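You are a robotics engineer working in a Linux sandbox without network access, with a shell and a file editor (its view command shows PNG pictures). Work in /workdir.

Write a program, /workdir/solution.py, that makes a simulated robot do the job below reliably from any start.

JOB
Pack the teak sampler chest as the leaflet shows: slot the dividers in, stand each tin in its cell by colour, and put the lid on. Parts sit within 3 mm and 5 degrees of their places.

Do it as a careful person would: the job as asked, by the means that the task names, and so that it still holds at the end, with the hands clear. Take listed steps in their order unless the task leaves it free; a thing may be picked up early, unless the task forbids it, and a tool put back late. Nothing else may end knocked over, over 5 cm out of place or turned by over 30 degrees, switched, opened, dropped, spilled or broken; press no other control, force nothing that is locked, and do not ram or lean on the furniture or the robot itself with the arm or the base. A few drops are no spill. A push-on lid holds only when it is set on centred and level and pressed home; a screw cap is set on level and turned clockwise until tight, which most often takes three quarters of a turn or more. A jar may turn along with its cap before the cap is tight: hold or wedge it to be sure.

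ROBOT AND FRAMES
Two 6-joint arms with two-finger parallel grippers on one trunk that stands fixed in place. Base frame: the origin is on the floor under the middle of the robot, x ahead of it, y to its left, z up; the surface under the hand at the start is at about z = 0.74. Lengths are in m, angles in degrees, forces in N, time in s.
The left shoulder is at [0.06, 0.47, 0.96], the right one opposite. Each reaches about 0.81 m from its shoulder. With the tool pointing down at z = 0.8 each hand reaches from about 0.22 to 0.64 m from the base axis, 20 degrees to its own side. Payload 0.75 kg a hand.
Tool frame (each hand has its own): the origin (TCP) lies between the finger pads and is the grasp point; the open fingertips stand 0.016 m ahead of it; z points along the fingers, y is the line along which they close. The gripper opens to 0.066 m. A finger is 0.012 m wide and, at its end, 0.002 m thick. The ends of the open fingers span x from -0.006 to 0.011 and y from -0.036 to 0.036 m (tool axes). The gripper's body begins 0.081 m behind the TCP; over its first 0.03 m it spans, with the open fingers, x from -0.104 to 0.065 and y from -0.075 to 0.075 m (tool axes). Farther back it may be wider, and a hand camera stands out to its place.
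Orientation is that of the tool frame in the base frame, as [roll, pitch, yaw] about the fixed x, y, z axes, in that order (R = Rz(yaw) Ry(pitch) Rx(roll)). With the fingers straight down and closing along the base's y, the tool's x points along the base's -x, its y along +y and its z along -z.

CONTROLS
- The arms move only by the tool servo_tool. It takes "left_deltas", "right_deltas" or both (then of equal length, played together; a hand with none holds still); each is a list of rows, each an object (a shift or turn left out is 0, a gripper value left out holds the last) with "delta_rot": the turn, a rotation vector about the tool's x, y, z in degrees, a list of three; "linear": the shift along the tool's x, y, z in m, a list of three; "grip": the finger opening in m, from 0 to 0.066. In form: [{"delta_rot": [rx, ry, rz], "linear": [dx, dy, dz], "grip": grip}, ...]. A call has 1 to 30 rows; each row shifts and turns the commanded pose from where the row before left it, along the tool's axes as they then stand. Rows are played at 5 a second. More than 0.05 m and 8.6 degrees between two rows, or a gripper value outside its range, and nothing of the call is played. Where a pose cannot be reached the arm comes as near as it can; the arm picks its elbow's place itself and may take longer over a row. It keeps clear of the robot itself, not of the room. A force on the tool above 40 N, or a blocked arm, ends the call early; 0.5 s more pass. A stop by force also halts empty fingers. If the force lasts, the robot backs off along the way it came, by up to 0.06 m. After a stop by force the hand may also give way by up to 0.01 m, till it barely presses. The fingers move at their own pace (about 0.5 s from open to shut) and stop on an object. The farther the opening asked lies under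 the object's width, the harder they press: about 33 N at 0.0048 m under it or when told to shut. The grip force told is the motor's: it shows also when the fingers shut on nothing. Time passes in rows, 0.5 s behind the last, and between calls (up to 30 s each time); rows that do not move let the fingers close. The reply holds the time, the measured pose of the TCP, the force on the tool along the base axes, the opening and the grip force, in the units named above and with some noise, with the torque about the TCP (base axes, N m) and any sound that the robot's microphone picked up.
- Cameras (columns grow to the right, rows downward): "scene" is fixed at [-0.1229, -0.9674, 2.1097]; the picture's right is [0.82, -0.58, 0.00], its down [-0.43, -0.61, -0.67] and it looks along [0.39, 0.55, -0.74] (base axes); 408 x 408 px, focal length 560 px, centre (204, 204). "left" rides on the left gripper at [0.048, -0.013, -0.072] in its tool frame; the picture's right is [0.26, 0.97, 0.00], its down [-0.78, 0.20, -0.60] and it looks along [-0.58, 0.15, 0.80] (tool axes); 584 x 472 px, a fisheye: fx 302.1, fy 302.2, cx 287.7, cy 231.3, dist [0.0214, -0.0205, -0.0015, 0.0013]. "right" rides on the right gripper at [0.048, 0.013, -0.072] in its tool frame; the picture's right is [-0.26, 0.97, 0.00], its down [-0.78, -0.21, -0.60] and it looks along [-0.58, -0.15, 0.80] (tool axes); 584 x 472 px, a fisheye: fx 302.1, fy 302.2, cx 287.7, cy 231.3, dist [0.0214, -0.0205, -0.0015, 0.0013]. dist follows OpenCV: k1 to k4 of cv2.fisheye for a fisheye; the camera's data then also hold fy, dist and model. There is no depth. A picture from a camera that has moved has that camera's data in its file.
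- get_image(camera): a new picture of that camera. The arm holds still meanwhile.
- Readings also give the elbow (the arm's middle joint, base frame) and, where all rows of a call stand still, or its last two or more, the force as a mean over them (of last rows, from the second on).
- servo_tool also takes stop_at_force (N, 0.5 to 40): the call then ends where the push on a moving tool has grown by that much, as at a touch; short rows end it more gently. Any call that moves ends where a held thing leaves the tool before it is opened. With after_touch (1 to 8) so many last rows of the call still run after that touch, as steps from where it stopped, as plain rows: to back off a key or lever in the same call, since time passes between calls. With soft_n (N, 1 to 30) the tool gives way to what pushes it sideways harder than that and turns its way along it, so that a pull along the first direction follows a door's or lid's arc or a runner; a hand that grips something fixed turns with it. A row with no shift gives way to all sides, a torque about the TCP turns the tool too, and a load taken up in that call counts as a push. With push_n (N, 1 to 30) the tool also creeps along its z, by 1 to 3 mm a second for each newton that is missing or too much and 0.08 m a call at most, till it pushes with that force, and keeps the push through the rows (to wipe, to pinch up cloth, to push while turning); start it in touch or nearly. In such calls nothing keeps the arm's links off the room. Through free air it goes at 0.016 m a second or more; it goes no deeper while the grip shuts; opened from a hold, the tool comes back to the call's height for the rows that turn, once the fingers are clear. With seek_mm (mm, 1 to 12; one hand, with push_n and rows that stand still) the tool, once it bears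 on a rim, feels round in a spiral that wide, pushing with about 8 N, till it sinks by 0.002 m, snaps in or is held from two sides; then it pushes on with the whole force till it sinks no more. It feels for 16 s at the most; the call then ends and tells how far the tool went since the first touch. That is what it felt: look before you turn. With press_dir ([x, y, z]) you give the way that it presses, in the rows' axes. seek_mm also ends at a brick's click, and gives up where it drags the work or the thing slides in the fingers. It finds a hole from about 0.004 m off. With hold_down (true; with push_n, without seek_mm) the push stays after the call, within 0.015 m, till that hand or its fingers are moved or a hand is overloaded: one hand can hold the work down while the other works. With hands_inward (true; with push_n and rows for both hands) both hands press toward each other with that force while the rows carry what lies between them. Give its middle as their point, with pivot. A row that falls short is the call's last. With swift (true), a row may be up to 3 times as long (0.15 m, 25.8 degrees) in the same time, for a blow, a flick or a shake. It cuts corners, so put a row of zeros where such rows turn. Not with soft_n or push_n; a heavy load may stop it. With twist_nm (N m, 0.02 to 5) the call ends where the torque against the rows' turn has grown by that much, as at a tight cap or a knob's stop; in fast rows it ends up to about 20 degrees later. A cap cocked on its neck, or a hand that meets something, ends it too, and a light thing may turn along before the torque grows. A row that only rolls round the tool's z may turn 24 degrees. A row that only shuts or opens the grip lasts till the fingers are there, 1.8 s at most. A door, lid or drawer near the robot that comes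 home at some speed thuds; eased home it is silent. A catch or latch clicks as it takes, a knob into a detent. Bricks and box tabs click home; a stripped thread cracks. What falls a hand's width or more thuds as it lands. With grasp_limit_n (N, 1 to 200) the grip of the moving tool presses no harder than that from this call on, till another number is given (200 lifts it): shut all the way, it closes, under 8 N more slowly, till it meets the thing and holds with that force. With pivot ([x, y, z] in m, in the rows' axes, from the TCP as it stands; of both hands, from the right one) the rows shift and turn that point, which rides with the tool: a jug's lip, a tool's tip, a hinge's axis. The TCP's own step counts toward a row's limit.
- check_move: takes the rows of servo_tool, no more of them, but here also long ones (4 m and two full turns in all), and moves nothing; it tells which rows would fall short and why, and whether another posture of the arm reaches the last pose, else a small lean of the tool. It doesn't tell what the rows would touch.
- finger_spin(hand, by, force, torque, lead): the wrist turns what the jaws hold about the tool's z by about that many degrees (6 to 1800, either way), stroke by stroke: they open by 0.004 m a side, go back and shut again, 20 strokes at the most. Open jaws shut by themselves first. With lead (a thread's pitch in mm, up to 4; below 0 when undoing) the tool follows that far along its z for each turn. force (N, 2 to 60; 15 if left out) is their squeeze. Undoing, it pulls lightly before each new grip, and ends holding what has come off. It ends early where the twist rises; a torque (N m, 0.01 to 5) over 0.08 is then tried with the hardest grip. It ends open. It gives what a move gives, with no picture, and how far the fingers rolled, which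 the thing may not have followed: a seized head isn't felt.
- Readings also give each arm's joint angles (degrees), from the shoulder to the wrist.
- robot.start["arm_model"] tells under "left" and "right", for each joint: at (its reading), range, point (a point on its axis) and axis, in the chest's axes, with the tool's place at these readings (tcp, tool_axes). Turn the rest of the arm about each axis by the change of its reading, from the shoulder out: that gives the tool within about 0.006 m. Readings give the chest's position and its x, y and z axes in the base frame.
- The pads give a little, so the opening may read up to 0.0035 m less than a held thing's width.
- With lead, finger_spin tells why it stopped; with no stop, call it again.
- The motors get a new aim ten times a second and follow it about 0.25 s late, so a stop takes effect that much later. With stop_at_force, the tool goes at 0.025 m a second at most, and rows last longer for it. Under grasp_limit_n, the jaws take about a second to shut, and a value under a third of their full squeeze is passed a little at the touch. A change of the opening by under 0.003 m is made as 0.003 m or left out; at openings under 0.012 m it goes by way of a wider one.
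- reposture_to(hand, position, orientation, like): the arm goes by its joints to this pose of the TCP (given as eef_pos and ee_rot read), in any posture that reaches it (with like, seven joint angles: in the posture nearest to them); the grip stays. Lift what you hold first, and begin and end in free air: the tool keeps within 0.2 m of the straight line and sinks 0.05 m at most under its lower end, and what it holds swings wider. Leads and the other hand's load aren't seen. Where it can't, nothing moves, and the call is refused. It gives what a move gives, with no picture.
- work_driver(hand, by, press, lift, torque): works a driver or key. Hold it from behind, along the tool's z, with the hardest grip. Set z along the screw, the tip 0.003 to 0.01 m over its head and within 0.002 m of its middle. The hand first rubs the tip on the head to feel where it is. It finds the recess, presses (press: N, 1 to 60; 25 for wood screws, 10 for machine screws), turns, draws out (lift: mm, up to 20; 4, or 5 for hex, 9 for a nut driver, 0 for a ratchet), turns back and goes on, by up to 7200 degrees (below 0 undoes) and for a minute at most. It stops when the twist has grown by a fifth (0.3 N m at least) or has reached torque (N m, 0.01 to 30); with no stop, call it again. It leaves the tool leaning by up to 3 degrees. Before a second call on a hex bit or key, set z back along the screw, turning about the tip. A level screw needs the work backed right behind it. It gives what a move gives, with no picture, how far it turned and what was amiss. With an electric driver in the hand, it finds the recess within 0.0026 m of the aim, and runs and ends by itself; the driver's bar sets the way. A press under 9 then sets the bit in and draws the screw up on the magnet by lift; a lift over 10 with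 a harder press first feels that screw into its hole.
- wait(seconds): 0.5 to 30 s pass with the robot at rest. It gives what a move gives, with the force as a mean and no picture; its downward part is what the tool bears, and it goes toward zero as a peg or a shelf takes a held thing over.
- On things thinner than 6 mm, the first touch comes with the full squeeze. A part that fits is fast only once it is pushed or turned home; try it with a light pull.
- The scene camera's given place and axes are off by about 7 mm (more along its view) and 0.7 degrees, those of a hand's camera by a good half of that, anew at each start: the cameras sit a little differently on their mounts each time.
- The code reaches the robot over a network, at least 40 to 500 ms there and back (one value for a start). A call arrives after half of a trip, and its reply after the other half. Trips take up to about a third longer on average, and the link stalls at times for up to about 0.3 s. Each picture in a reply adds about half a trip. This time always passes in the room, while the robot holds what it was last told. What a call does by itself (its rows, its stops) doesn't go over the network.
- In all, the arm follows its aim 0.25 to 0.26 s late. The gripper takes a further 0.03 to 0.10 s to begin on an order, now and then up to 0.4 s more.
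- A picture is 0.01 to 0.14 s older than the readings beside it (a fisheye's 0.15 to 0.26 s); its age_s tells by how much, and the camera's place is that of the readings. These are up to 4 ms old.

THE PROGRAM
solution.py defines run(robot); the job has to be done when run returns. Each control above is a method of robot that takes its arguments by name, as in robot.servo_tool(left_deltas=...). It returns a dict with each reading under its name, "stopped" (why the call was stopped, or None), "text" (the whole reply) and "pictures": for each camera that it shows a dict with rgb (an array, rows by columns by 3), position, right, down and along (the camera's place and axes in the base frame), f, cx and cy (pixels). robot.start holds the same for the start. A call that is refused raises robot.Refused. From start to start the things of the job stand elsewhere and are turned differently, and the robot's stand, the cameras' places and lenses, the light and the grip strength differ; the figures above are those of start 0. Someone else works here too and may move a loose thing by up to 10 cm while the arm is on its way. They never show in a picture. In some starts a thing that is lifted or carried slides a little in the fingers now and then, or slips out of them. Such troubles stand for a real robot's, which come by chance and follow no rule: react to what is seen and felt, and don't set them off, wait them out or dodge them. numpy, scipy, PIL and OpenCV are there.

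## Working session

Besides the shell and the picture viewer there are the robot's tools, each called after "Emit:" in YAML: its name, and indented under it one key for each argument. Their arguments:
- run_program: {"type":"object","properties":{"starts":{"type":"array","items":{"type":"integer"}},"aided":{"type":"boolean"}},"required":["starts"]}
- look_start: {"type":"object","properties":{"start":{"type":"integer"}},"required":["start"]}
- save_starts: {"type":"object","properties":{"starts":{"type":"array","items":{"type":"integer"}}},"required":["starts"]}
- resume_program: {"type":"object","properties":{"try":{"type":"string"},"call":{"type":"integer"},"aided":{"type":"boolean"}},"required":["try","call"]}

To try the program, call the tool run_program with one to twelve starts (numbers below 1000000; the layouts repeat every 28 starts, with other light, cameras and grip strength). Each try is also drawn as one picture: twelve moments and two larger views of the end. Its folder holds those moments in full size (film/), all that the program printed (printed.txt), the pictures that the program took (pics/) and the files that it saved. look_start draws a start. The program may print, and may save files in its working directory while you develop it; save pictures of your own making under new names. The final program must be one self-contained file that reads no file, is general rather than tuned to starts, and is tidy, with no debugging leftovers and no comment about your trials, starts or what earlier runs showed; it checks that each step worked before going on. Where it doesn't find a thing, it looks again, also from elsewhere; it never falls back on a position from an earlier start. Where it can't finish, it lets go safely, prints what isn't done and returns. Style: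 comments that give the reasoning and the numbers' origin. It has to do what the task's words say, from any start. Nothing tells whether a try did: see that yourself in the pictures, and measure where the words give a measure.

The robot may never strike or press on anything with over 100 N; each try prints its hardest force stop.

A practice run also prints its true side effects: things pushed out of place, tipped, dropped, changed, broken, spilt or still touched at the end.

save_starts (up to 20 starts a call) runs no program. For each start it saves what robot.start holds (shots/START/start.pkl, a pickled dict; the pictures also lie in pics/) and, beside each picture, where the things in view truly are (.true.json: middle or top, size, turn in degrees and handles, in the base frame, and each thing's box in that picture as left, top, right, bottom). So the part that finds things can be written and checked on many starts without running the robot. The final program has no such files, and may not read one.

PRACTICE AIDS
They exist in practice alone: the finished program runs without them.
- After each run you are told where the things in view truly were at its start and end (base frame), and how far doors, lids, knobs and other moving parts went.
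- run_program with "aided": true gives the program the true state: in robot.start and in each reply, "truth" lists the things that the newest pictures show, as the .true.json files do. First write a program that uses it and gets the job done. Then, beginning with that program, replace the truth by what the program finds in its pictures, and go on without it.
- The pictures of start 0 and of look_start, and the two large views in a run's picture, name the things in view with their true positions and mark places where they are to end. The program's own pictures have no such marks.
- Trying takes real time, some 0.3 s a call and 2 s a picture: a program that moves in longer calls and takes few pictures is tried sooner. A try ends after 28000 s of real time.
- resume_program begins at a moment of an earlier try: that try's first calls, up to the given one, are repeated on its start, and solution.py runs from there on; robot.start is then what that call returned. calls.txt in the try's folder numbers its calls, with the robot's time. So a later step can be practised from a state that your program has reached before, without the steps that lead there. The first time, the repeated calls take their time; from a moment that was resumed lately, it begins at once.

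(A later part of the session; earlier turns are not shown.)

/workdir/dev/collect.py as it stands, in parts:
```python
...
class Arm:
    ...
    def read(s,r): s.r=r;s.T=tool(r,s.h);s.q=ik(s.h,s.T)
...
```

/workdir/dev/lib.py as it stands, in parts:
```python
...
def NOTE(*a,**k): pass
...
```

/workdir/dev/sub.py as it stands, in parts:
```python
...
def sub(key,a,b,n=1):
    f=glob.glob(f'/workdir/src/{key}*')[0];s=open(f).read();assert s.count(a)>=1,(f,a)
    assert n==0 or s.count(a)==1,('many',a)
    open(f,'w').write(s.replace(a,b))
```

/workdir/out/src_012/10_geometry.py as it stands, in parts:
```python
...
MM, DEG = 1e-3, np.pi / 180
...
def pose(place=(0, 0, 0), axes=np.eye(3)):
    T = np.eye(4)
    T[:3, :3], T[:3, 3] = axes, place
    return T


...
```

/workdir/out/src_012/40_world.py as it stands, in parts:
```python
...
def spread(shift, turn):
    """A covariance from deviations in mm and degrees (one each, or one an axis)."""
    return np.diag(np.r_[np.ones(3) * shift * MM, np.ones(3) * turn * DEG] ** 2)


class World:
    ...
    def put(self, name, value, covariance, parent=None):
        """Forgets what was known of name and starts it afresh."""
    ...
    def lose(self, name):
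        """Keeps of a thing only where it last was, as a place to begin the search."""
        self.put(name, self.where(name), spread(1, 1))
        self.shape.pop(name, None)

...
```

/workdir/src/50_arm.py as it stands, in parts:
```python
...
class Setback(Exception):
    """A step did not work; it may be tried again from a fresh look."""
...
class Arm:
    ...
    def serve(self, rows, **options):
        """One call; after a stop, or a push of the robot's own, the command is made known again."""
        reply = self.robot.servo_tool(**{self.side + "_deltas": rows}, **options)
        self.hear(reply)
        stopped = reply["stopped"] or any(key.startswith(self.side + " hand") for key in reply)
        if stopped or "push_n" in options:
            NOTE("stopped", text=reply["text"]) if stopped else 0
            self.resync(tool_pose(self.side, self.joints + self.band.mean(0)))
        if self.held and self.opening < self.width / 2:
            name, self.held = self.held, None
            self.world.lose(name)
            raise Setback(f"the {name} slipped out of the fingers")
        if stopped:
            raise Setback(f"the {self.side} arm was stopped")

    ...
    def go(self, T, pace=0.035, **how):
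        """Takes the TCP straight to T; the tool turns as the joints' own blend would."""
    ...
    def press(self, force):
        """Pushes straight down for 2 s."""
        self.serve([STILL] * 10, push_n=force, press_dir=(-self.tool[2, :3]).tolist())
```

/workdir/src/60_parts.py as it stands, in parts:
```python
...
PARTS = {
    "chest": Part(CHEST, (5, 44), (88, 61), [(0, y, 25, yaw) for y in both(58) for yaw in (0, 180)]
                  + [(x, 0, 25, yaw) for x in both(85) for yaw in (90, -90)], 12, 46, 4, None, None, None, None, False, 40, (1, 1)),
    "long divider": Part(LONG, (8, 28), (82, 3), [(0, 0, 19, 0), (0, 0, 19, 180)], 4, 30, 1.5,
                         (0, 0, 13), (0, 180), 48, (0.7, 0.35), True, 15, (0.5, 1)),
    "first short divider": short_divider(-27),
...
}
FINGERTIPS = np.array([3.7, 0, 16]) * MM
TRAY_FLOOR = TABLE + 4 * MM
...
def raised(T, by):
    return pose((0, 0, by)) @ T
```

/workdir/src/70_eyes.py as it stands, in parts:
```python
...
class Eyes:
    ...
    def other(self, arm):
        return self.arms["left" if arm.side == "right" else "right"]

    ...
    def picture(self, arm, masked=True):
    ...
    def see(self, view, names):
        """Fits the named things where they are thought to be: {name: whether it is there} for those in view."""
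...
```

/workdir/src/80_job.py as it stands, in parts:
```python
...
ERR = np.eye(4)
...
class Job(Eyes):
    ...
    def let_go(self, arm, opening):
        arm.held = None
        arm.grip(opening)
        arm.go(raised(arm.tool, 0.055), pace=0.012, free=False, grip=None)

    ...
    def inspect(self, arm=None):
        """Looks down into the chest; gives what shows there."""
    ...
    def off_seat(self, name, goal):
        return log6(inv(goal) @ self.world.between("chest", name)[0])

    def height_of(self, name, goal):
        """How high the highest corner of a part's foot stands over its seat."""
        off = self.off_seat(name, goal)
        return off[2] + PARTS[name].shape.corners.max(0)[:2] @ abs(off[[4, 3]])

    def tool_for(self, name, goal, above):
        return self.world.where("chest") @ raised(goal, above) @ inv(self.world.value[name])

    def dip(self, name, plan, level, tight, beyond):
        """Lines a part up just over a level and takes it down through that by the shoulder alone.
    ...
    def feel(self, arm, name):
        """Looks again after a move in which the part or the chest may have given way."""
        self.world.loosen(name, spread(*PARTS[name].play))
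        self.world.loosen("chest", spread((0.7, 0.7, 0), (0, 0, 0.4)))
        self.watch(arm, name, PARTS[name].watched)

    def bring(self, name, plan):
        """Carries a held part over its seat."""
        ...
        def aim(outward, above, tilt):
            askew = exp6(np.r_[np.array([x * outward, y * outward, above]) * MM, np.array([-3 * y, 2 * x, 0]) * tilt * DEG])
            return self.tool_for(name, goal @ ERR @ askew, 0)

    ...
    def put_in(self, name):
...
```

```bash
cd /workdir && cat src/70_eyes.py
```

```text
# ---------------------------------------------------------------------------
# Looking for things and at them
# ---------------------------------------------------------------------------

OVER_ALL = 0.828    # clears the tallest things: the lid's knob (0.806) and a tin in its cell (0.811)
CLEAR = 0.86        # so does an empty hand with its TCP at this height, uncalibrated as it may be
FOUND = 0.36        # share of its outline that a thing shows at least where it really is
# Spots to look at; between them they cover the table in reach.
SPOTS = [(0.55, 0.02), (0.55, -0.27), (0.55, 0.3), (0.35, -0.02), (0.36, -0.25), (0.36, 0.25),
         (0.5, -0.47), (0.5, 0.47), (0.55, -0.12), (0.55, 0.14)]


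class Eyes:
    def __init__(self, robot):
        self.robot, self.world = robot, World()
        self.arms = {side: Arm(robot, self.world, side, self.hear) for side in SIDES}
        self.hear(robot.start)
        self.mount, self.balance, self.front_known = {}, {}, False
        for side, arm in self.arms.items():
            self.mount[side] = inv(pose_read(robot.start, side)) @ camera_pose(robot.start["pictures"][side])
            self.world.put(arm.camera, self.mount[side], spread((3, 3, 6), 0.25), side)

    def hear(self, reply):
        for side in SIDES:
            self.world.arm_read(side, joints_for(side, pose_read(reply, side)), reply[side + "_grip_width"])

    def other(self, arm):
        return self.arms["left" if arm.side == "right" else "right"]

    def on(self, parent):
        """The known things that lie in the chest or, for None, about the table."""
        return [name for name in self.world.shape if self.world.parent[name] == parent]

    def picture(self, arm, masked=True):
        picture = self.robot.get_image(camera=arm.side)["pictures"][arm.side]
        if arm.side not in self.balance:
            self.balance[arm.side] = table_colour(picture["rgb"])
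        view = View(arm.camera, picture, self.balance[arm.side])
        if masked:
            view.clear = ~view.mask(self.world.scene(arm.camera, without=PARTS))
        return view

    def home(self, arm):
        return pose((0.27, np.sign(SHOULDER[arm.side][1]) * 0.33, 0.94), pointing(0))

    def begin(self):
        """Brings both arms to a known command, and measures the cameras' mounts on the fingers."""
        for arm in self.arms.values():
            arm.resync(self.home(arm))
            arm.grip(WIDE)
            view = self.picture(arm, masked=False)
            self.world.absorb(arm.camera, arm.side, *self.world.sight(view, arm.side, 0)[:3])

    def rise(self, arm):
        """Goes straight up till the hand, and what it holds, can pass over everything."""
        lack = CLEAR - arm.tool[2, 3]
        if arm.held:
            lack = OVER_ALL - apply(self.world.where(arm.held), PARTS[arm.held].shape.corners)[:, 2].min()
        if lack > 0.006:
            arm.go(raised(arm.tool, lack), pace=0.015, free=False)
        return arm.tool[2, 3] + min(lack, 0)

    def travel(self, arm, T):
        """Up, across and down; an empty hand opens on the way."""
        how = {"pace": 0.025} if arm.held else {"grip": WIDE}
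        if np.linalg.norm(T[:2, 3] - arm.tool[:2, 3]) > 0.02 or arm.miss(T)[1] > 15 * DEG:
            height = self.rise(arm)
            if T[2, 3] < height - 0.006:
                arm.go(raised(T, height - T[2, 3]), **how)
        arm.go(T, **how)

    def park(self, arm):
        if arm.miss(self.home(arm))[0] > 0.03:
            self.travel(arm, self.home(arm))

    def vantage(self, arm, spot, distance):
        """A pose from which the spot shows just under the gap between the open fingers."""
        target = np.array([*spot, TABLE + 0.03])
        toward = target - SHOULDER[arm.side]
        ray = np.array([-0.36, 0.13 * np.sign(SHOULDER[arm.side][1]), 0.92])
        for lean in (0, 8, 16, 24, 32):
            axes = pointing(np.arctan2(toward[1], toward[0]), lean * DEG)
            T = pose(target - axes @ (self.mount[arm.side][:3, 3] + distance * ray), axes)
            if arm.reaches(T):
                return T
        return None

    def look_at(self, spot, distance, arm=None):
        """A view of a spot by this hand, else by the nearest empty one; None if neither gets there."""
        for arm in [arm] if arm else sorted(self.arms.values(), key=lambda a: -spot[1] * SHOULDER[a.side][1]):
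            T = self.vantage(arm, spot, distance)
            if T is not None and not arm.held:
                if np.linalg.norm(self.other(arm).tool[:2, 3] - T[:2, 3]) < 0.3:
                    self.park(self.other(arm))
                self.travel(arm, T)
                return self.picture(arm)
        return None

    def see(self, view, names):
        """Fits the named things where they are thought to be: {name: whether it is there} for those in view."""
        world, there = self.world, {}
        for name in names:
            sighting = world.sight(view, name)
            if sighting and sighting.share < FOUND + 0.14 and world.parent[name] != "chest":
                # It may have been nudged on the table, or have slid and swung between the pads.
                slack = spread((8, 8, 1.5), (0.5, 0.5, 5))
                if world.parent[name]:
                    slack = carry(world.value[name]) @ spread((5, 1, 5), (1, 6, 2)) @ carry(world.value[name]).T
                wider = world.sight(view, name, slack)
                if wider and wider.share > max(FOUND, sighting.share) + 0.12:
                    NOTE("phase", text=f"    wider {name} {sighting.share:.2f} {wider.share:.2f} {(log6(inv(world.between(view.camera, name)[0]) @ wider.pose) / np.repeat([MM, DEG], 3)).round(1)}")
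                    world.loosen(name, slack)
                    sighting = wider
            NOTE("see", thing=name, sighting=sighting, before=world.between(view.camera, name)[0])
            if sighting and sighting.share > FOUND:
                world.absorb(view.camera, name, *sighting[:3])
            if sighting:
                there[name] = sighting.share > FOUND
        if there.get("chest") and not self.front_known:
            self.find_front(view)
        NOTE("state", eyes=self, view=view)
        return there

    def find_front(self, view):
        """Turns the chest's axes so that the brass plate is at -y, once a long side is in plain view."""
        T, scene = self.world.between(view.camera, "chest")[0], self.world.scene(view.camera)
        eye = inv(T)[:3, 3]
        side = np.sign(eye[1])
        points = apply(T, [(x * MM, side * 0.064, z * MM) for x in range(-20, 21, 2) for z in range(16, 27, 2)])
        distance, pixels = np.linalg.norm(points, axis=1), view.project(points)
        plain = view.shows(pixels) & (cast(scene, points / distance[:, None])[0] > distance - 2 * MM)
        if plain.mean() < 0.6 or abs(eye[1]) - 0.064 < 0.35 * distance.mean():
            return
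        colours = view.sample(pixels[None, plain])[0]
        a, b, _ = colour_of(colours)
        red = np.median(a - 0.55 * b)
        NOTE("front", red=red, b=np.median(b), side=side)
        self.front_known = True
        if (red < 0.02) == (side > 0):
            self.world.turn_about("chest")

    def spot(self, view, name, within=1.0):
        """Looks all over a picture for a thing that is not where it was, or not yet known."""
        part, world = PARTS[name], self.world
        last = world.where(name) if name in world.value else None
        inside = self.on("chest") if name == "chest" else []
        floor = TABLE if name == "chest" else TRAY_FLOOR
        camera, scene = world.where(view.camera), world.scene(view.camera, [name, *inside])
        tilt = np.sqrt(np.diag(world.doubt(None, view.camera))[3:].max()) / DEG
        twins = [other for other, shape in world.shape.items() if other != name and shape.stuff[0] == part.shape.stuff[0]]
        best, merit = None, 0
        for score, x, y, yaw in likely_places(view, camera, {PARTS[n].shape.stuff[0] for n in (name, *inside)} - {BIRCH} or {BIRCH}, floor + np.array(part.heights) * MM,
                                              np.array(part.half) * MM, most=6):
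            if (score < 0.5 or last is not None and np.linalg.norm(last[:2, 3] - (x, y)) > within or any(
                    (abs(apply(inv(world.where(twin)), (x, y, floor))) < world.shape[twin].corners.max(0) + 6 * MM)[:2].all()
                    for twin in twins)):
                continue
            if last is not None:
                yaw = yaw_of(last) + wrap(yaw - yaw_of(last), np.pi)
            T = inv(camera) @ flat(x, y, floor, yaw)
            sighting = fit(view, part.shape, T, spread(5 + tilt, (0.5 + tilt, 0.5 + tilt, 5)),
                           scene + [(world.shape[other], T @ world.value[other]) for other in inside])
            NOTE("spot", thing=name, at=(score, x, y, yaw), sighting=sighting)
            # Lid and empty chest are told apart by the knob and the grooves.
            if sighting and sighting.share > FOUND + 0.1 and sighting.least > 0.25 and score + sighting.share > merit:
                best, merit = sighting, score + sighting.share
        if best:
            T = camera @ best.pose
            world.shape[name] = part.shape
            world.put(name, flat(*T[:2, 3], floor, yaw_of(T)),
                      spread((60, 60, 0.2), (0.1, 0.1, 20)) if name == "chest" else spread((60, 60, 1.5), (0.5, 0.5, 20)))
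            world.absorb(view.camera, name, *best[:3])
            NOTE("phase", text=f"    spotted {name} {world.where(name)[:3, 3].round(3)} {merit:.2f}")
        return bool(best)

    def survey(self, view):
        """Checks all that lies about; gives what was seen, and whether any of it had been moved."""
        for name in self.on(None):
            self.world.loosen(name, spread((1, 1, 0), (0, 0, 0.5)))
        there = self.see(view, self.on(None))
        moved = [name for name in there if not there[name] and self.spot(view, name, within=0.13)]
        NOTE("state", eyes=self, view=view)
        return there | dict.fromkeys(moved, True), bool(moved)

    def search(self, name):
        """Looks at one spot after another, first where the thing was last seen."""
        world, spots = self.world, SPOTS
        NOTE("phase", text=f"search {name}")
        if name in world.value:
            world.lose(name)
            last = world.where(name)[:2, 3]
            spots = [last, *sorted(SPOTS, key=lambda spot: np.linalg.norm(spot - last))]
        for distance in (0.32, 0.25):
            for spot in spots:
                view = self.look_at(spot, distance)
                if view is None:
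                    continue
                self.survey(view)
                for missing in sorted(PARTS, key=lambda n: n != "lid"):
                    if missing not in world.shape:
                        self.spot(view, missing)
                NOTE("state", eyes=self, view=view)
                if name in world.shape:
                    return
        raise Defeat(f"the {name} is nowhere to be seen")
```

```bash
cd /workdir && cat src/80_job.py; cat dev/build.sh; cat dev/rec.py
```

```text
# ---------------------------------------------------------------------------
# The job
# ---------------------------------------------------------------------------

# Where both arms reach every cell; the chest lies across, well onto the table.
BENCH = (0.315, -0.005)
ERR = np.eye(4)
Plan = namedtuple("Plan", "arm hold goal")


class Job(Eyes):
    def goals(self, name, hold):
        """The poses that a thing may end in when held so: the chest's in the base frame, else in the chest."""
        part = PARTS[name]
        if name == "chest":
            return [flat(*BENCH, TABLE, yaw) for yaw in both(np.pi / 2)]
        return [flat(*np.array(part.seat) * MM, (facing - hold[3]) * DEG) for facing in part.facings]

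    def plan(self, name):
        """The arm, hold and goal with the least lean and twist that reach, and leave the fingers room."""
        part, world = PARTS[name], self.world
        start, options = world.where(name), []
        base, rise = (np.eye(4), 0.03) if name == "chest" else (world.where("chest"), 0.075)
        for arm, hold, lean in product(self.arms.values(), part.holds, range(0, 41, 4)):
            G = hold_pose(hold, lean)
            if not all(arm.reaches(raised(start @ G, z)) for z in (0, 0.08)):
                continue
            first = arm.joints_to(start @ G) / DEG
            for goal in self.goals(name, hold):
                if all(arm.reaches(raised(base @ goal @ G, z)) for z in (0, rise)):
                    last = arm.joints_to(base @ goal @ G) / DEG
                    cost = lean + (abs(first[5]) + abs(last[5])) / 15 + max(0, 44 - min(first[2], last[2]))
                    if name == "chest":
                        cost += abs(last[5] - first[5] - last[0] + first[0]) / 8 + 6 * (hold[1] == 0)
                    options.append((cost, Plan(arm, G, goal)))
        best, least = None, np.inf
        for cost, plan in sorted(options, key=lambda option: option[0]):
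            if cost < least:
                gaps = [world.room(T @ plan.hold, part.opening * MM, name) for T in (start, base @ plan.goal)]
                cost += 8 * max(0, 8 - gaps[0] / MM) + 8 * max(0, 3 - gaps[1] / MM)
                if cost < least:
                    best, least = plan, cost
                    NOTE("plan", text=f"{plan.arm.side} cost {cost:.0f} gaps {np.round(gaps, 3)} lean {np.arccos(-plan.hold[2, 2]) / DEG:.0f}")
        if best is None:
            raise Defeat(f"the {name} is out of reach")
        return best

    def post(self, arm):
        """Stations the free hand where its camera sees two sides of the chest, clear of the other."""
        chest, sign = self.world.where("chest")[:2, 3], np.sign(SHOULDER[arm.side][1])
        for facing in -sign * np.array([130, 115, 100, 85, 70]) * DEG:
            T = pose((*(chest - 0.235 * rot_z(facing)[:2, 0]), 0.85), pointing(facing + sign * 3 * DEG, 12 * DEG))
            if arm.reaches(T):
                if arm.miss(T)[0] > 0.02:
                    self.travel(arm, T)
                    arm.relax()
                return

    def pick(self, name):
        """Closes on a thing, looking at it and its neighbours at each stage of the way down."""
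        part, world = PARTS[name], self.world
        if name not in world.shape:
            self.search(name)
        plan = self.plan(name)
        arm = plan.arm
        NOTE("phase", text=f"pick {name} {arm.side}")
        if part.watched and np.linalg.norm(world.where(name)[:2, 3] - self.other(arm).tool[:2, 3]) > 0.3:
            self.post(self.other(arm))
        else:
            self.park(self.other(arm))
        top = part.shape.corners[:, 2].max() - apply(plan.hold, FINGERTIPS)[2]
        self.travel(arm, raised(world.where(name) @ plan.hold, 0.08))
        world.loosen(name, spread((3, 3, 0), (0, 0, 2)))
        for above, tolerance in ((top + 0.014, 2 * part.leeway * MM), (0, part.leeway * MM)):
            for _ in range(4):
                self.check(arm, name, around=above > 0)
                if not arm.reaches(world.where(name) @ plan.hold):
                    raise Setback(f"the {name} lies too far for this hold")
                shift, turn = arm.miss(raised(world.where(name) @ plan.hold, above))
                if shift < tolerance and turn < tolerance / MM * DEG:
                    break
                arm.go(raised(world.where(name) @ plan.hold, above), pace=0.012, grip=part.opening * MM)
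                world.loosen(name, spread((0.5, 0.5, 0), (0, 0, 0.3)))
            if above > 0:
                arm.go(world.where(name) @ plan.hold, pace=0.012)
        held = world.between(arm.side, name)[0]
        arm.grip(0.0, grasp_limit_n=part.squeeze)
        NOTE("phase", text=f"  gripped {arm.opening / MM:.1f} miss {shift / MM:.1f} {turn / DEG:.1f}")
        # The pads give by up to 3.5 mm.
        if not max(part.width - 3.6, 1) < arm.opening / MM < part.width + 1.5:
            arm.grip(part.opening * MM)
            raise Setback(f"the fingers missed the {name}")
        arm.held, arm.width = name, arm.opening
        held[1, 3] -= apply(held, apply(plan.hold, FINGERTIPS))[1]
        world.put(name, held, 4 * spread(*part.play), arm.side)
        return plan

    def check(self, arm, name, around):
        view = self.picture(arm)
        there, moved = self.survey(view) if around and name in self.on(None) else (self.see(view, [name]), False)
        if not there.get(name):
            self.world.lose(name)
        if moved or not there.get(name):
            raise Setback(f"the {name} or a neighbour has been moved")

    def let_go(self, arm, opening):
        arm.held = None
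        arm.grip(opening)
        arm.go(raised(arm.tool, 0.055), pace=0.012, free=False, grip=None)

    def chest_on_bench(self):
        chest = self.world.where("chest")
        return np.linalg.norm(chest[:2, 3] - BENCH) < 0.02 and abs(wrap(yaw_of(chest) - np.pi / 2, np.pi)) < 8 * DEG

    def fetch_chest(self, plan):
        """Moves the chest, held by a wall and just clear of the table, to the bench."""
        world, (arm, _, goal) = self.world, plan
        start, G = arm.tool, inv(world.value["chest"])
        arm.go(raised(start, 0.025), pace=0.01, free=False)
        # Its corners would sweep the trays if it were turned before it is out from between them.
        arm.go(pose((min(0, 0.37 - world.where("chest")[0, 3]), 0, 0.025)) @ start, pace=0.02, free=False)
        arm.go(raised(goal @ G, 0.025), pace=0.02, free=False)
        arm.go(raised(goal @ G, 0.002), pace=0.008, free=False)
        T = world.where("chest")
        world.put("chest", flat(*T[:2, 3], TABLE, yaw_of(T)), spread((8, 8, 0.2), (0.1, 0.1, 5)))
        self.let_go(arm, 0.04)
        self.inspect(arm)

    def inspect(self, arm=None):
        """Looks down into the chest; gives what shows there."""
        view = self.look_at(self.world.where("chest")[:2, 3], 0.22, arm)
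        self.world.loosen("chest", spread((3, 3, 0), (0, 0, 2)))
        there = self.see(view, ["chest", *self.on("chest")]) if view else {}
        if not there.get("chest"):
            self.world.lose("chest")
            raise Setback("the chest has been moved")
        return there

    def ready_chest(self):
        if "chest" not in self.world.shape:
            self.search("chest")
        if not self.on("chest") and not self.chest_on_bench():
            self.fetch_chest(self.pick("chest"))
        for arm in self.arms["right"], self.arms["left"]:
            if not self.front_known:
                self.park(self.other(arm))
                self.post(arm)
                self.see(self.picture(arm), ["chest"])
        if not self.front_known:
            self.world.lose("chest")
            raise Setback("the chest's front does not show")

    def watch(self, arm, name, both_eyes):
        """Measures the held part and the chest anew."""
        there = self.see(self.picture(arm), [name] if name == "lid" else ["chest", name])
        if both_eyes:
            second = self.see(self.picture(self.other(arm)), ["chest", name])
            there = {thing: there.get(thing) or second.get(thing) for thing in ("chest", name)}
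        if not there.get("chest"):
            self.world.lose("chest")
            raise Setback("the chest has been moved")
        if not there.get(name):
            raise Setback(f"the {name} does not show in the hand")

    def off_seat(self, name, goal):
        return log6(inv(goal) @ self.world.between("chest", name)[0])

    def height_of(self, name, goal):
        """How high the highest corner of a part's foot stands over its seat."""
        off = self.off_seat(name, goal)
        return off[2] + PARTS[name].shape.corners.max(0)[:2] @ abs(off[[4, 3]])

    def tool_for(self, name, goal, above):
        return self.world.where("chest") @ raised(goal, above) @ inv(self.world.value[name])

    def dip(self, name, plan, level, tight, beyond):
        """Lines a part up just over a level and takes it down through that by the shoulder alone.

        The other joints stick and slip by some 0.7 mm at each move; left
        alone they hold, and the shoulder's arc is known beforehand.
        """
        part, world, (arm, _, goal) = PARTS[name], self.world, plan
        reach = part.shape.corners.max(0)[1::-1] * part.watched
        for step in range(10):
            q = arm.joints_to(self.tool_for(name, goal, level))
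            q[1] -= 0.55 * DEG
            if abs(q[1] - arm.joints[1]) < 0.15 * DEG:
                q[1] = arm.joints[1]
            arm.follow([q])
            self.watch(arm, name, part.watched and step == 0)
            target, true = world.where("chest") @ raised(goal, level), arm.joints + world.joint_error(arm.side)
            now, then = [log6(inv(target) @ tool_pose(arm.side, true + [0, d, 0, 0, 0, 0]) @ world.value[name])
                         for d in (0, DEG)]
            degrees = now[2] / (now[2] - then[2])
            entry = now + degrees * (then - now)
            miss = abs(entry[:2]) + reach * abs(entry[5])
            NOTE("phase", text=f"  hover {now[2] / MM:.1f} entry {(entry[:2] / MM).round(2)} {(entry[3:] / DEG).round(2)} miss {(miss / MM).round(2)}")
            if (miss < np.array(tight) * MM * (1 + 0.1 * step)).all():
                break
        arm.follow([arm.joints + [0, (degrees + beyond) * DEG * t, 0, 0, 0, 0] for t in (0.33, 0.67, 1)], free=False)
        self.feel(arm, name)
        NOTE("phase", text=f"  dipped to {level / MM:.1f}: {self.height_of(name, goal) / MM:.1f} {(self.off_seat(name, goal) / np.repeat([MM, DEG], 3)).round(1)}")

    def feel(self, arm, name):
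        """Looks again after a move in which the part or the chest may have given way."""
        self.world.loosen(name, spread(*PARTS[name].play))
        self.world.loosen("chest", spread((0.7, 0.7, 0), (0, 0, 0.4)))
        self.watch(arm, name, PARTS[name].watched)

    def bring(self, name, plan):
        """Carries a held part over its seat."""
        part, world, (arm, _, goal) = PARTS[name], self.world, plan
        self.rise(arm)
        if "chest" not in world.shape:
            self.search("chest")
        if part.watched:
            self.post(self.other(arm))
        world.loosen(name, 4 * spread(*part.play))
        self.see(self.picture(arm), [name])
        NOTE("phase", text=f"carry {name}")
        self.travel(arm, self.tool_for(name, goal, OVER_ALL - TABLE - part.seat[2] * MM))
        world.loosen(name, 2 * spread(*part.play))
        world.loosen("chest", spread((2, 2, 0), (0, 0, 1)))
        self.watch(arm, name, part.watched)

    def watch_lid(self, arm):
        """Once the lid hides the rim, the chest's outline tells no more than that it is still there."""
        self.world.loosen("lid", spread(0.3, 0.5))
        self.see(self.picture(arm), ["lid"])
        view = self.picture(self.other(arm))
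        chest = self.world.sight(view, "chest", spread(1, 0.5))
        if not (self.see(view, ["lid"]).get("lid") and chest and chest.share > FOUND - 0.1):
            raise Setback("the lid or the chest is not where it should be")

    def set_on(self, name, plan):
        """Hooks one corner of the lid over the lip and draws it against that, which squares it up.

        There is 0.7 mm of play round the lip. Tilted by 3 and 2 degrees, the corner hangs
        6 mm lower than its neighbours; shifted by up to 9 mm, the lid clears the tins.
        """
        arm, _, goal = plan
        x, y = -np.sign(apply(inv(self.world.where("chest") @ goal), SHOULDER[arm.side])[:2])

        def aim(outward, above, tilt):
            askew = exp6(np.r_[np.array([x * outward, y * outward, above]) * MM, np.array([-3 * y, 2 * x, 0]) * tilt * DEG])
            return self.tool_for(name, goal @ ERR @ askew, 0)

        for above, tolerance in ((48, 4 * MM), (18, 1.5 * MM)):
            for _ in range(4):
                off = log6(inv(arm.tool) @ aim(3, above, 1))
                NOTE("phase", text=f"  hover {above} {(off / np.repeat([MM, DEG], 3)).round(1)}")
                if max(*abs(off[:2]), abs(off[2]) / 3, 0.1 * abs(off[5])) < tolerance:
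                    break
                arm.go(aim(3, above, 1), pace=0.008)
                self.watch(arm, name, True) if above == 48 else self.watch_lid(arm)
        for stage in ((3, 8.5, 1), (-6, 8, 1), (-5, 0, 0), (0, -3, 0)):
            arm.go(aim(*stage), pace=0.003, free=False)
            NOTE("phase", text=f"  stage {stage} {(self.off_seat(name, goal) / np.repeat([MM, DEG], 3)).round(1)}") if not self.picture(self.other(arm)) is None else 0
        self.watch_lid(arm)
        NOTE("phase", text=f"  down {self.height_of(name, goal) / MM:.1f} {(self.off_seat(name, goal) / np.repeat([MM, DEG], 3)).round(1)}")
        if self.height_of(name, goal) > 5 * MM:
            raise Setback("the lid has caught on the lip")
        arm.press(10)
        self.watch_lid(arm)
        NOTE("phase", text=f"  pressed {self.height_of(name, goal) / MM:.1f} {(self.off_seat(name, goal) / np.repeat([MM, DEG], 3)).round(1)}")

    def place(self, name, plan):
        part, world, (arm, _, goal) = PARTS[name], self.world, plan
        level = (part.entry - part.seat[2]) * MM
        entered = "chest" in world.shape and np.linalg.norm(self.off_seat(name, goal)[:3]) < 6 * MM
        if not entered:
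            self.bring(name, plan)
            if name != "lid":
                arm.go(self.tool_for(name, goal, level + 0.012), pace=0.008)
        for _ in range(6):
            if name == "lid":
                self.set_on(name, plan)
                break
            if not entered:
                self.dip(name, plan, level, part.tight, 0.6)
            if entered or self.height_of(name, goal) < level - 1 * MM:
                if "tin" in name:
                    arm.go(self.tool_for(name, goal, 0.006), pace=0.006, free=False)
                    self.dip(name, plan, 0, (0.8, 0.8), 0.25)
                else:
                    arm.go(self.tool_for(name, goal, -0.003), pace=0.005, free=False)
                    self.feel(arm, name)
                    NOTE("phase", text=f"  pushed {self.height_of(name, goal) / MM:.1f} {(self.off_seat(name, goal) / np.repeat([MM, DEG], 3)).round(1)}")
                    if 1.2 * MM < self.height_of(name, goal) < 6 * MM:
                        arm.press(8)
                        self.feel(arm, name)
                        NOTE("phase", text=f"  pressed {self.height_of(name, goal) / MM:.1f} {(self.off_seat(name, goal) / np.repeat([MM, DEG], 3)).round(1)}")
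                if self.height_of(name, goal) < 2 * MM:
                    break
                level, entered = self.height_of(name, goal), False
            arm.go(raised(arm.tool, 0.005), free=False)
        else:
            raise Setback(f"the {name} does not go in")
        doubt = spread(1.5, 1) if part.watched else spread((1.5, 1.5, 0.4), 0.2)
        world.put(name, goal @ pose(self.off_seat(name, goal)[:3] * (1, 1, 0)), doubt, "chest")
        self.let_go(arm, min(part.opening, part.width + 16) * MM)
        there = self.see(self.picture(self.other(arm)), [name]) if name == "lid" else self.inspect(arm)
        off = self.off_seat(name, goal)
        NOTE("phase", text=f"  final {[n for n in there if not there[n]]} {(off / np.repeat([MM, DEG], 3)).round(1)}")
        if not there.get(name):
            world.lose(name)
        if not there.get(name) or np.linalg.norm(off[:3]) > (4 if name == "lid" else 2) * MM:
            raise Setback(f"the {name} is not in its place")

    def put_in(self, name):
        plan = None
        for _ in range(6):
            try:
                if not (plan and plan.arm.held):
                    for arm in self.arms.values():
                        if arm.held:
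                            raise Defeat(f"the {arm.held} is still in the hand")
                    self.ready_chest()
                    plan = self.pick(name)
                return self.place(name, plan)
            except Setback as setback:
                NOTE("phase", text=f"SETBACK {setback}")
        raise Defeat(f"the {name} could not be put in")


def run(robot):
    job = Job(robot)
    job.begin()
    try:
        for name in list(PARTS)[1:]:
            job.put_in(name)
    except Defeat as defeat:
        print(defeat)
    for arm in job.arms.values():
        job.park(arm)
#!/bin/bash
# build.sh [extra files...] : development build with the recorder
cd /workdir; cat src/*.py "$@" dev/rec.py > solution.py; python3 -m py_compile solution.py && wc -l solution.py


# ---- development recorder (not part of the final program) ----
import pickle as _pk, traceback as _tb, copy as _cp
LIMIT=620
class _Rec:
    def __init__(s,robot):
        s._r=robot; s.start=robot.start; s.Refused=robot.Refused; s.log=[('start',{},s._strip(robot.start))]; s.calls=0
    def _strip(s,r):
        r=dict(r)
        if 'pictures' in r: r['pictures']={c:{k:(v if k!='rgb' else cv2.imencode('.png',v)[1]) for k,v in p.items()} for c,p in r['pictures'].items()}
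        return r
    def note(s,name,**kw):
        if name=='state':
            e=kw.pop('eyes');w=e.world;v=kw.pop('view')
            kw=dict(camera=v.camera,balance=e.balance[v.camera[0]],value=dict(w.value),parent=dict(w.parent),joints=dict(w.joints),opening=dict(w.opening),known=list(w.shape),
                    slot=dict(w.slot),covariance=w.covariance.astype('f4'),where={n:w.where(n) for n in [*w.shape,*SIDES]})
        if kw.get('sighting') is not None: kw['sighting']=kw['sighting']._asdict()
        s.log.append(('note',dict(kw,name=name,call=s.calls),None))
    def __getattr__(s,n):
        f=getattr(s._r,n)
        def g(**kw):
            if s.calls>LIMIT: raise RuntimeError('call limit')
            r=f(**kw); s.calls+=1; s.log.append((n,kw,s._strip(r))); return r
        return g
_run=run
def run(robot):
    global NOTE
    rec=_Rec(robot); NOTE=rec.note
    try: _run(rec)
    except Exception: NOTE('phase',text=_tb.format_exc()); print(_tb.format_exc()[-400:])
    finally: _pk.dump(rec.log,open('log.pkl','wb'))
```

```bash
cd /workdir/dev && cat sub.py story.py judge.py shots.py | head -150; cat x_lid.py; ls /workdir/runs | tail -30
```

```text
import glob
def sub(key,a,b,n=1):
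    f=glob.glob(f'/workdir/src/{key}*')[0];s=open(f).read();assert s.count(a)>=1,(f,a)
    assert n==0 or s.count(a)==1,('many',a)
    open(f,'w').write(s.replace(a,b))
import sys,pickle,glob,re,numpy as np
np.set_printoptions(suppress=True,linewidth=200,precision=2)
# story.py RUNGLOB [flags: s=see, p=spot, m=move, h=hover lines] [from call] [to call]
flags=sys.argv[2] if len(sys.argv)>2 else '';lo=int(sys.argv[3]) if len(sys.argv)>3 else 0;hi=int(sys.argv[4]) if len(sys.argv)>4 else 1e9
for d in sorted(glob.glob(f'/workdir/runs/{sys.argv[1]}')):
    print('==',d.split('/')[-1]);t=0
    for n,kw,r in pickle.load(open(d+'/log.pkl','rb')):
        if r and 'time' in r: t=r['time']
        if r and lo<=0:
            for k in r:
                if 'sound' in k or 'microphone' in k or 'heard' in k: print('   SOUND',t,k,r[k])
        if n!='note' or not lo<=kw['call']<=hi: continue
        c=kw['call'];k=kw['name'];s=kw.get('sighting')
        if k=='phase' and ('h' in flags or not kw['text'].startswith('  hover')): print(c,kw['text'])
        if k=='stopped': print(c,'STOPPED',[l for l in kw['text'].split('\n') if not re.match(r'(left|right)_|chest |time',l)])
        if k=='plan' and 'l' in flags: print(c,'    plan',kw['text'])
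        if k=='front': print(c,'front',round(kw['red'],2),round(kw['b'],2),kw['side'])
        if k=='see' and ('s' in flags or s and s['share']<.4 and 'w' in flags): print(c,'    see',kw['thing'],s and (round(float(s['share']),2),int(s['points'])))
        if k=='spot' and 'p' in flags: print(c,'    spot',kw['thing'],np.array(kw['at']),s and (round(float(s['share']),2),int(s['points'])))
        if k=='move' and 'm' in flags: print(c,'    move',kw['side'][0],kw['rows'],'way',np.degrees(kw['way']),'miss',np.degrees(kw['miss']))
# judge.py RUNGLOB : true offsets of the parts from their seats when last seen (aided runs only)
import sys,glob,pickle,numpy as np
SEAT={'ginger tin':(-54,27),'smoked tin':(0,27),'rosella tin':(54,27),'oolong tin':(-54,-27),'jasmine tin':(0,-27),'pandan tin':(54,-27),'long divider':(0,0),'teak lid':(0,0)}
for d in sorted(glob.glob(f'/workdir/runs/{sys.argv[1]}')):
    out={};calls=pics=0
    for n,kw,r in pickle.load(open(d+'/log.pkl','rb')):
        if n=='note': continue
        calls+=1;pics+=n=='get_image'
        T=r.get('truth',[]);c=[t for t in T if t['name']=='teak chest']
        if not c: continue
        c=c[0];a=np.radians(c['yaw']);R=np.array([[np.cos(a),np.sin(a)],[-np.sin(a),np.cos(a)]])
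        for t in T:
            p=R@(np.array(t['centre'][:2])-c['centre'][:2])*1000;nm=t['name']
            if nm=='short divider':
                if abs(p).max()<60: out['short'+'-+'[int(p[0]>0)]]=(p-[27*np.sign(p[0]),0],t['centre'][2])
            elif nm in SEAT: out[nm[:4]]=(p-SEAT[nm],t['centre'][2])
    print(d.split('/')[-1],calls,pics,' '.join(f"{k}({v[0][0]:.0f},{v[0][1]:.0f},{v[1]*1000:.0f})" for k,v in out.items()))
# shots.py RUN "[calls]" cols scale : the pictures of these calls with the world's outlines drawn in
import sys;sys.path.insert(0,'/workdir/dev')
from lib import *
def world_of(s):
    w=World();w.value,w.parent,w.joints,w.opening,w.slot=dict(s['value']),dict(s['parent']),dict(s['joints']),dict(s['opening']),dict(s['slot'])
    c=s['covariance'].astype(float);c=(c+c.T)/2;e,U=np.linalg.eigh(c);w.covariance=(U*e.clip(0))@U.T;w.shape={n:PARTS[n].shape for n in s['known']};return w
def frames(run):
    log=pickle.load(open(f'/workdir/runs/{run}/log.pkl','rb'));out={};c=0;prev=None
    for n,kw,r in log[1:]:
        if n!='note':
            c+=1
            if n=='get_image':
                p=dict(r['pictures'][kw['camera']]);p['rgb']=cv2.imdecode(p['rgb'],1);cur=out[c]=dict(raw=p,h=kw['camera'],truth={t['name']:t for t in r.get('truth',[])},see=[],prev=prev,call=c)
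        elif kw['name']=='state': cur['state']=prev=kw
        elif kw['name']=='see': cur['see'].append(kw)
    return out
def view_of(f):
    s=f['state'];w=world_of(s);v=View(s['camera'],f['raw'],s['balance']);v.clear=~v.mask(w.scene(v.camera,without=PARTS));return v,w
if __name__=='__main__':
    F=frames(sys.argv[1]);calls=[c for c in eval(sys.argv[2]) if c in F];ims=[];labs=[]
    sc=int(sys.argv[5]) if len(sys.argv)>5 else 1
    for c in calls:
        f=F[c]
        if 'state' not in f: ims.append(f['raw']['rgb'][::-1,::-1,::-1].copy());labs.append(f'{c}');continue
        v,w=view_of(f);items=[]
        for n in w.shape:
            o=Outline(v,w.shape[n],w.between(v.camera,n)[0],w.scene(v.camera,[n]),5)
            if len(o.points)>3:
                off,mer=o.candidates(2,3);sup=(mer*np.exp(-.5*(off/.8)**2)).max(1);items.append((o.pixels,np.where(sup[:,None]>.2,[[0,255,0]],[[0,0,255]])))
        crop=None
        if len(sys.argv)>6: crop=eval(sys.argv[6])
        ims.append(draw(v,items,sc,crop));labs.append(f"{c} {f['h']} "+' '.join(f"{s['thing'][:5]}:{s['sighting']['share']:.2f}" if s['sighting'] else s['thing'][:5]+':-' for s in f['see']))
    tile(ims,'/workdir/out/t.png',int(sys.argv[3]),float(sys.argv[4]),flip=False,labels=labs)


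def run(robot):
    global ERR
    job = Job(robot)
    job.begin()
    job.ready_chest()
    plan = job.pick("lid")
    for e in ((0, 0, 0, 0), (1.5, 1.5, 0, 1), (-1.5, -1.5, 0, -1), (1.5, -1.5, 1.5, -1), (-1.5, 1.5, -1.5, 1), (0, 0, 0, 2), (0, 0, 0, -2)):
        ERR = exp6(np.array([e[0] * MM, e[1] * MM, e[2] * MM, 0, 0, e[3] * DEG]))
        NOTE("phase", text=f"ERR {e}")
        try:
            if not plan.arm.held:
                plan = job.pick("lid")
            job.bring("lid", plan)
            job.set_on("lid", plan)
        except Setback as s:
            NOTE("phase", text=f"SETBACK {s}")
002_start1
004_start1
005_start1
007_start0
007_start13
007_start2
007_start20
007_start6
007_start9
008_start0
008_start2
009_start2
010_start0
010_start2
011_start0
011_start2
012_start0
012_start2
012_start5
012_start9
013_start0
013_start9
014_start0
014_start7
```

```bash
cd /workdir/dev && cp -r ../src ../out/src_014 && python3 - <<'EOF'
from sub import sub
import re
sub('80','ERR = np.eye(4)\n','')
sub('80','goal @ ERR @ askew','goal @ askew')
sub('80','''        for stage in ((3, 8.5, 1), (-6, 8, 1), (-5, 0, 0), (0, -3, 0)):
            arm.go(aim(*stage), pace=0.003, free=False)
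            NOTE("phase", text=f"  stage {stage} {(self.off_seat(name, goal) / np.repeat([MM, DEG], 3)).round(1)}") if not self.picture(self.other(arm)) is None else 0
''','''        for stage in ((3, 8.5, 1), (-5, 8, 1), (-4, 0, 0), (0, -3, 0)):
            arm.go(aim(*stage), pace=0.003, free=False)
''')
s=open('../src/80_job.py').read()
a=s.index('    def place(self, name, plan):');b=s.index('    def put_in(self, name):')
s=s[:a]+'''    def push_home(self, name, plan):
        """Takes a part that has entered down to the floor; tells whether it got there."""
        arm, _, goal = plan
        if name in TINS:
            arm.go(self.tool_for(name, goal, 0.006), pace=0.006, free=False)
            self.dip(name, plan, 0, (0.8, 0.8), 0.25)
        else:
            arm.go(self.tool_for(name, goal, -0.003), pace=0.005, free=False)
            self.feel(arm, name)
            NOTE("phase", text=f"  pushed {self.height_of(name, goal) / MM:.1f} {(self.off_seat(name, goal) / np.repeat([MM, DEG], 3)).round(1)}")
            if 1.2 * MM < self.height_of(name, goal) < 6 * MM:
                arm.press(8)
                self.feel(arm, name)
                NOTE("phase", text=f"  pressed {self.height_of(name, goal) / MM:.1f} {(self.off_seat(name, goal) / np.repeat([MM, DEG], 3)).round(1)}")
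        return self.height_of(name, goal) < 2 * MM

    def slot_in(self, name, plan):
        """Lowers a divider or a tin, and lines it up anew just over any level at which it catches."""
        part, (arm, _, goal) = PARTS[name], plan
        level = (part.entry - part.seat[2]) * MM
        arm.go(self.tool_for(name, goal, level + 0.012), pace=0.008)
        for _ in range(6):
            self.dip(name, plan, level, part.tight, 0.6)
            if self.height_of(name, goal) < level - 1 * MM:
                if self.push_home(name, plan):
                    return
                level = self.height_of(name, goal)
            arm.go(raised(arm.tool, 0.005), free=False)
        raise Setback(f"the {name} does not go in")

    def place(self, name, plan):
        part, world, (arm, _, goal) = PARTS[name], self.world, plan
        entered = name != "lid" and "chest" in world.shape and np.linalg.norm(self.off_seat(name, goal)[:3]) < 6 * MM
        if not (entered and self.push_home(name, plan)):
            self.bring(name, plan)
            (self.set_on if name == "lid" else self.slot_in)(name, plan)
        doubt = spread(1.5, 1) if part.watched else spread((1.5, 1.5, 0.4), 0.2)
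        world.put(name, goal @ pose(self.off_seat(name, goal)[:3] * (1, 1, 0)), doubt, "chest")
        self.let_go(arm, min(part.opening, part.width + 16) * MM)
        there = self.see(self.picture(self.other(arm)), [name]) if name == "lid" else self.inspect(arm)
        off = self.off_seat(name, goal)
        NOTE("phase", text=f"  final {[n for n in there if not there[n]]} {(off / np.repeat([MM, DEG], 3)).round(1)}")
        if not there.get(name):
            world.lose(name)
        if not there.get(name) or (self.height_of(name, goal) > 4 * MM if name == "lid" else np.linalg.norm(off[:3]) > 2 * MM):
            raise Setback(f"the {name} is not in its place")

'''+s[b:]
open('../src/80_job.py','w').write(s)
sub('60','FINGERTIPS =','TINS = [name for name in PARTS if name.endswith("tin")]\nFINGERTIPS =')
sub('50','''            NOTE("stopped", text=reply["text"]) if stopped else 0
''','''            NOTE("stopped" if stopped else "pushed", text=reply["text"])
''')
EOF
./build.sh; rm -rf ../runs/00[2-8]_* ; df -h /workdir | tail -1
```

```text
1422 solution.py
/dev/vda        252G  3.0G   79G   4% /
```

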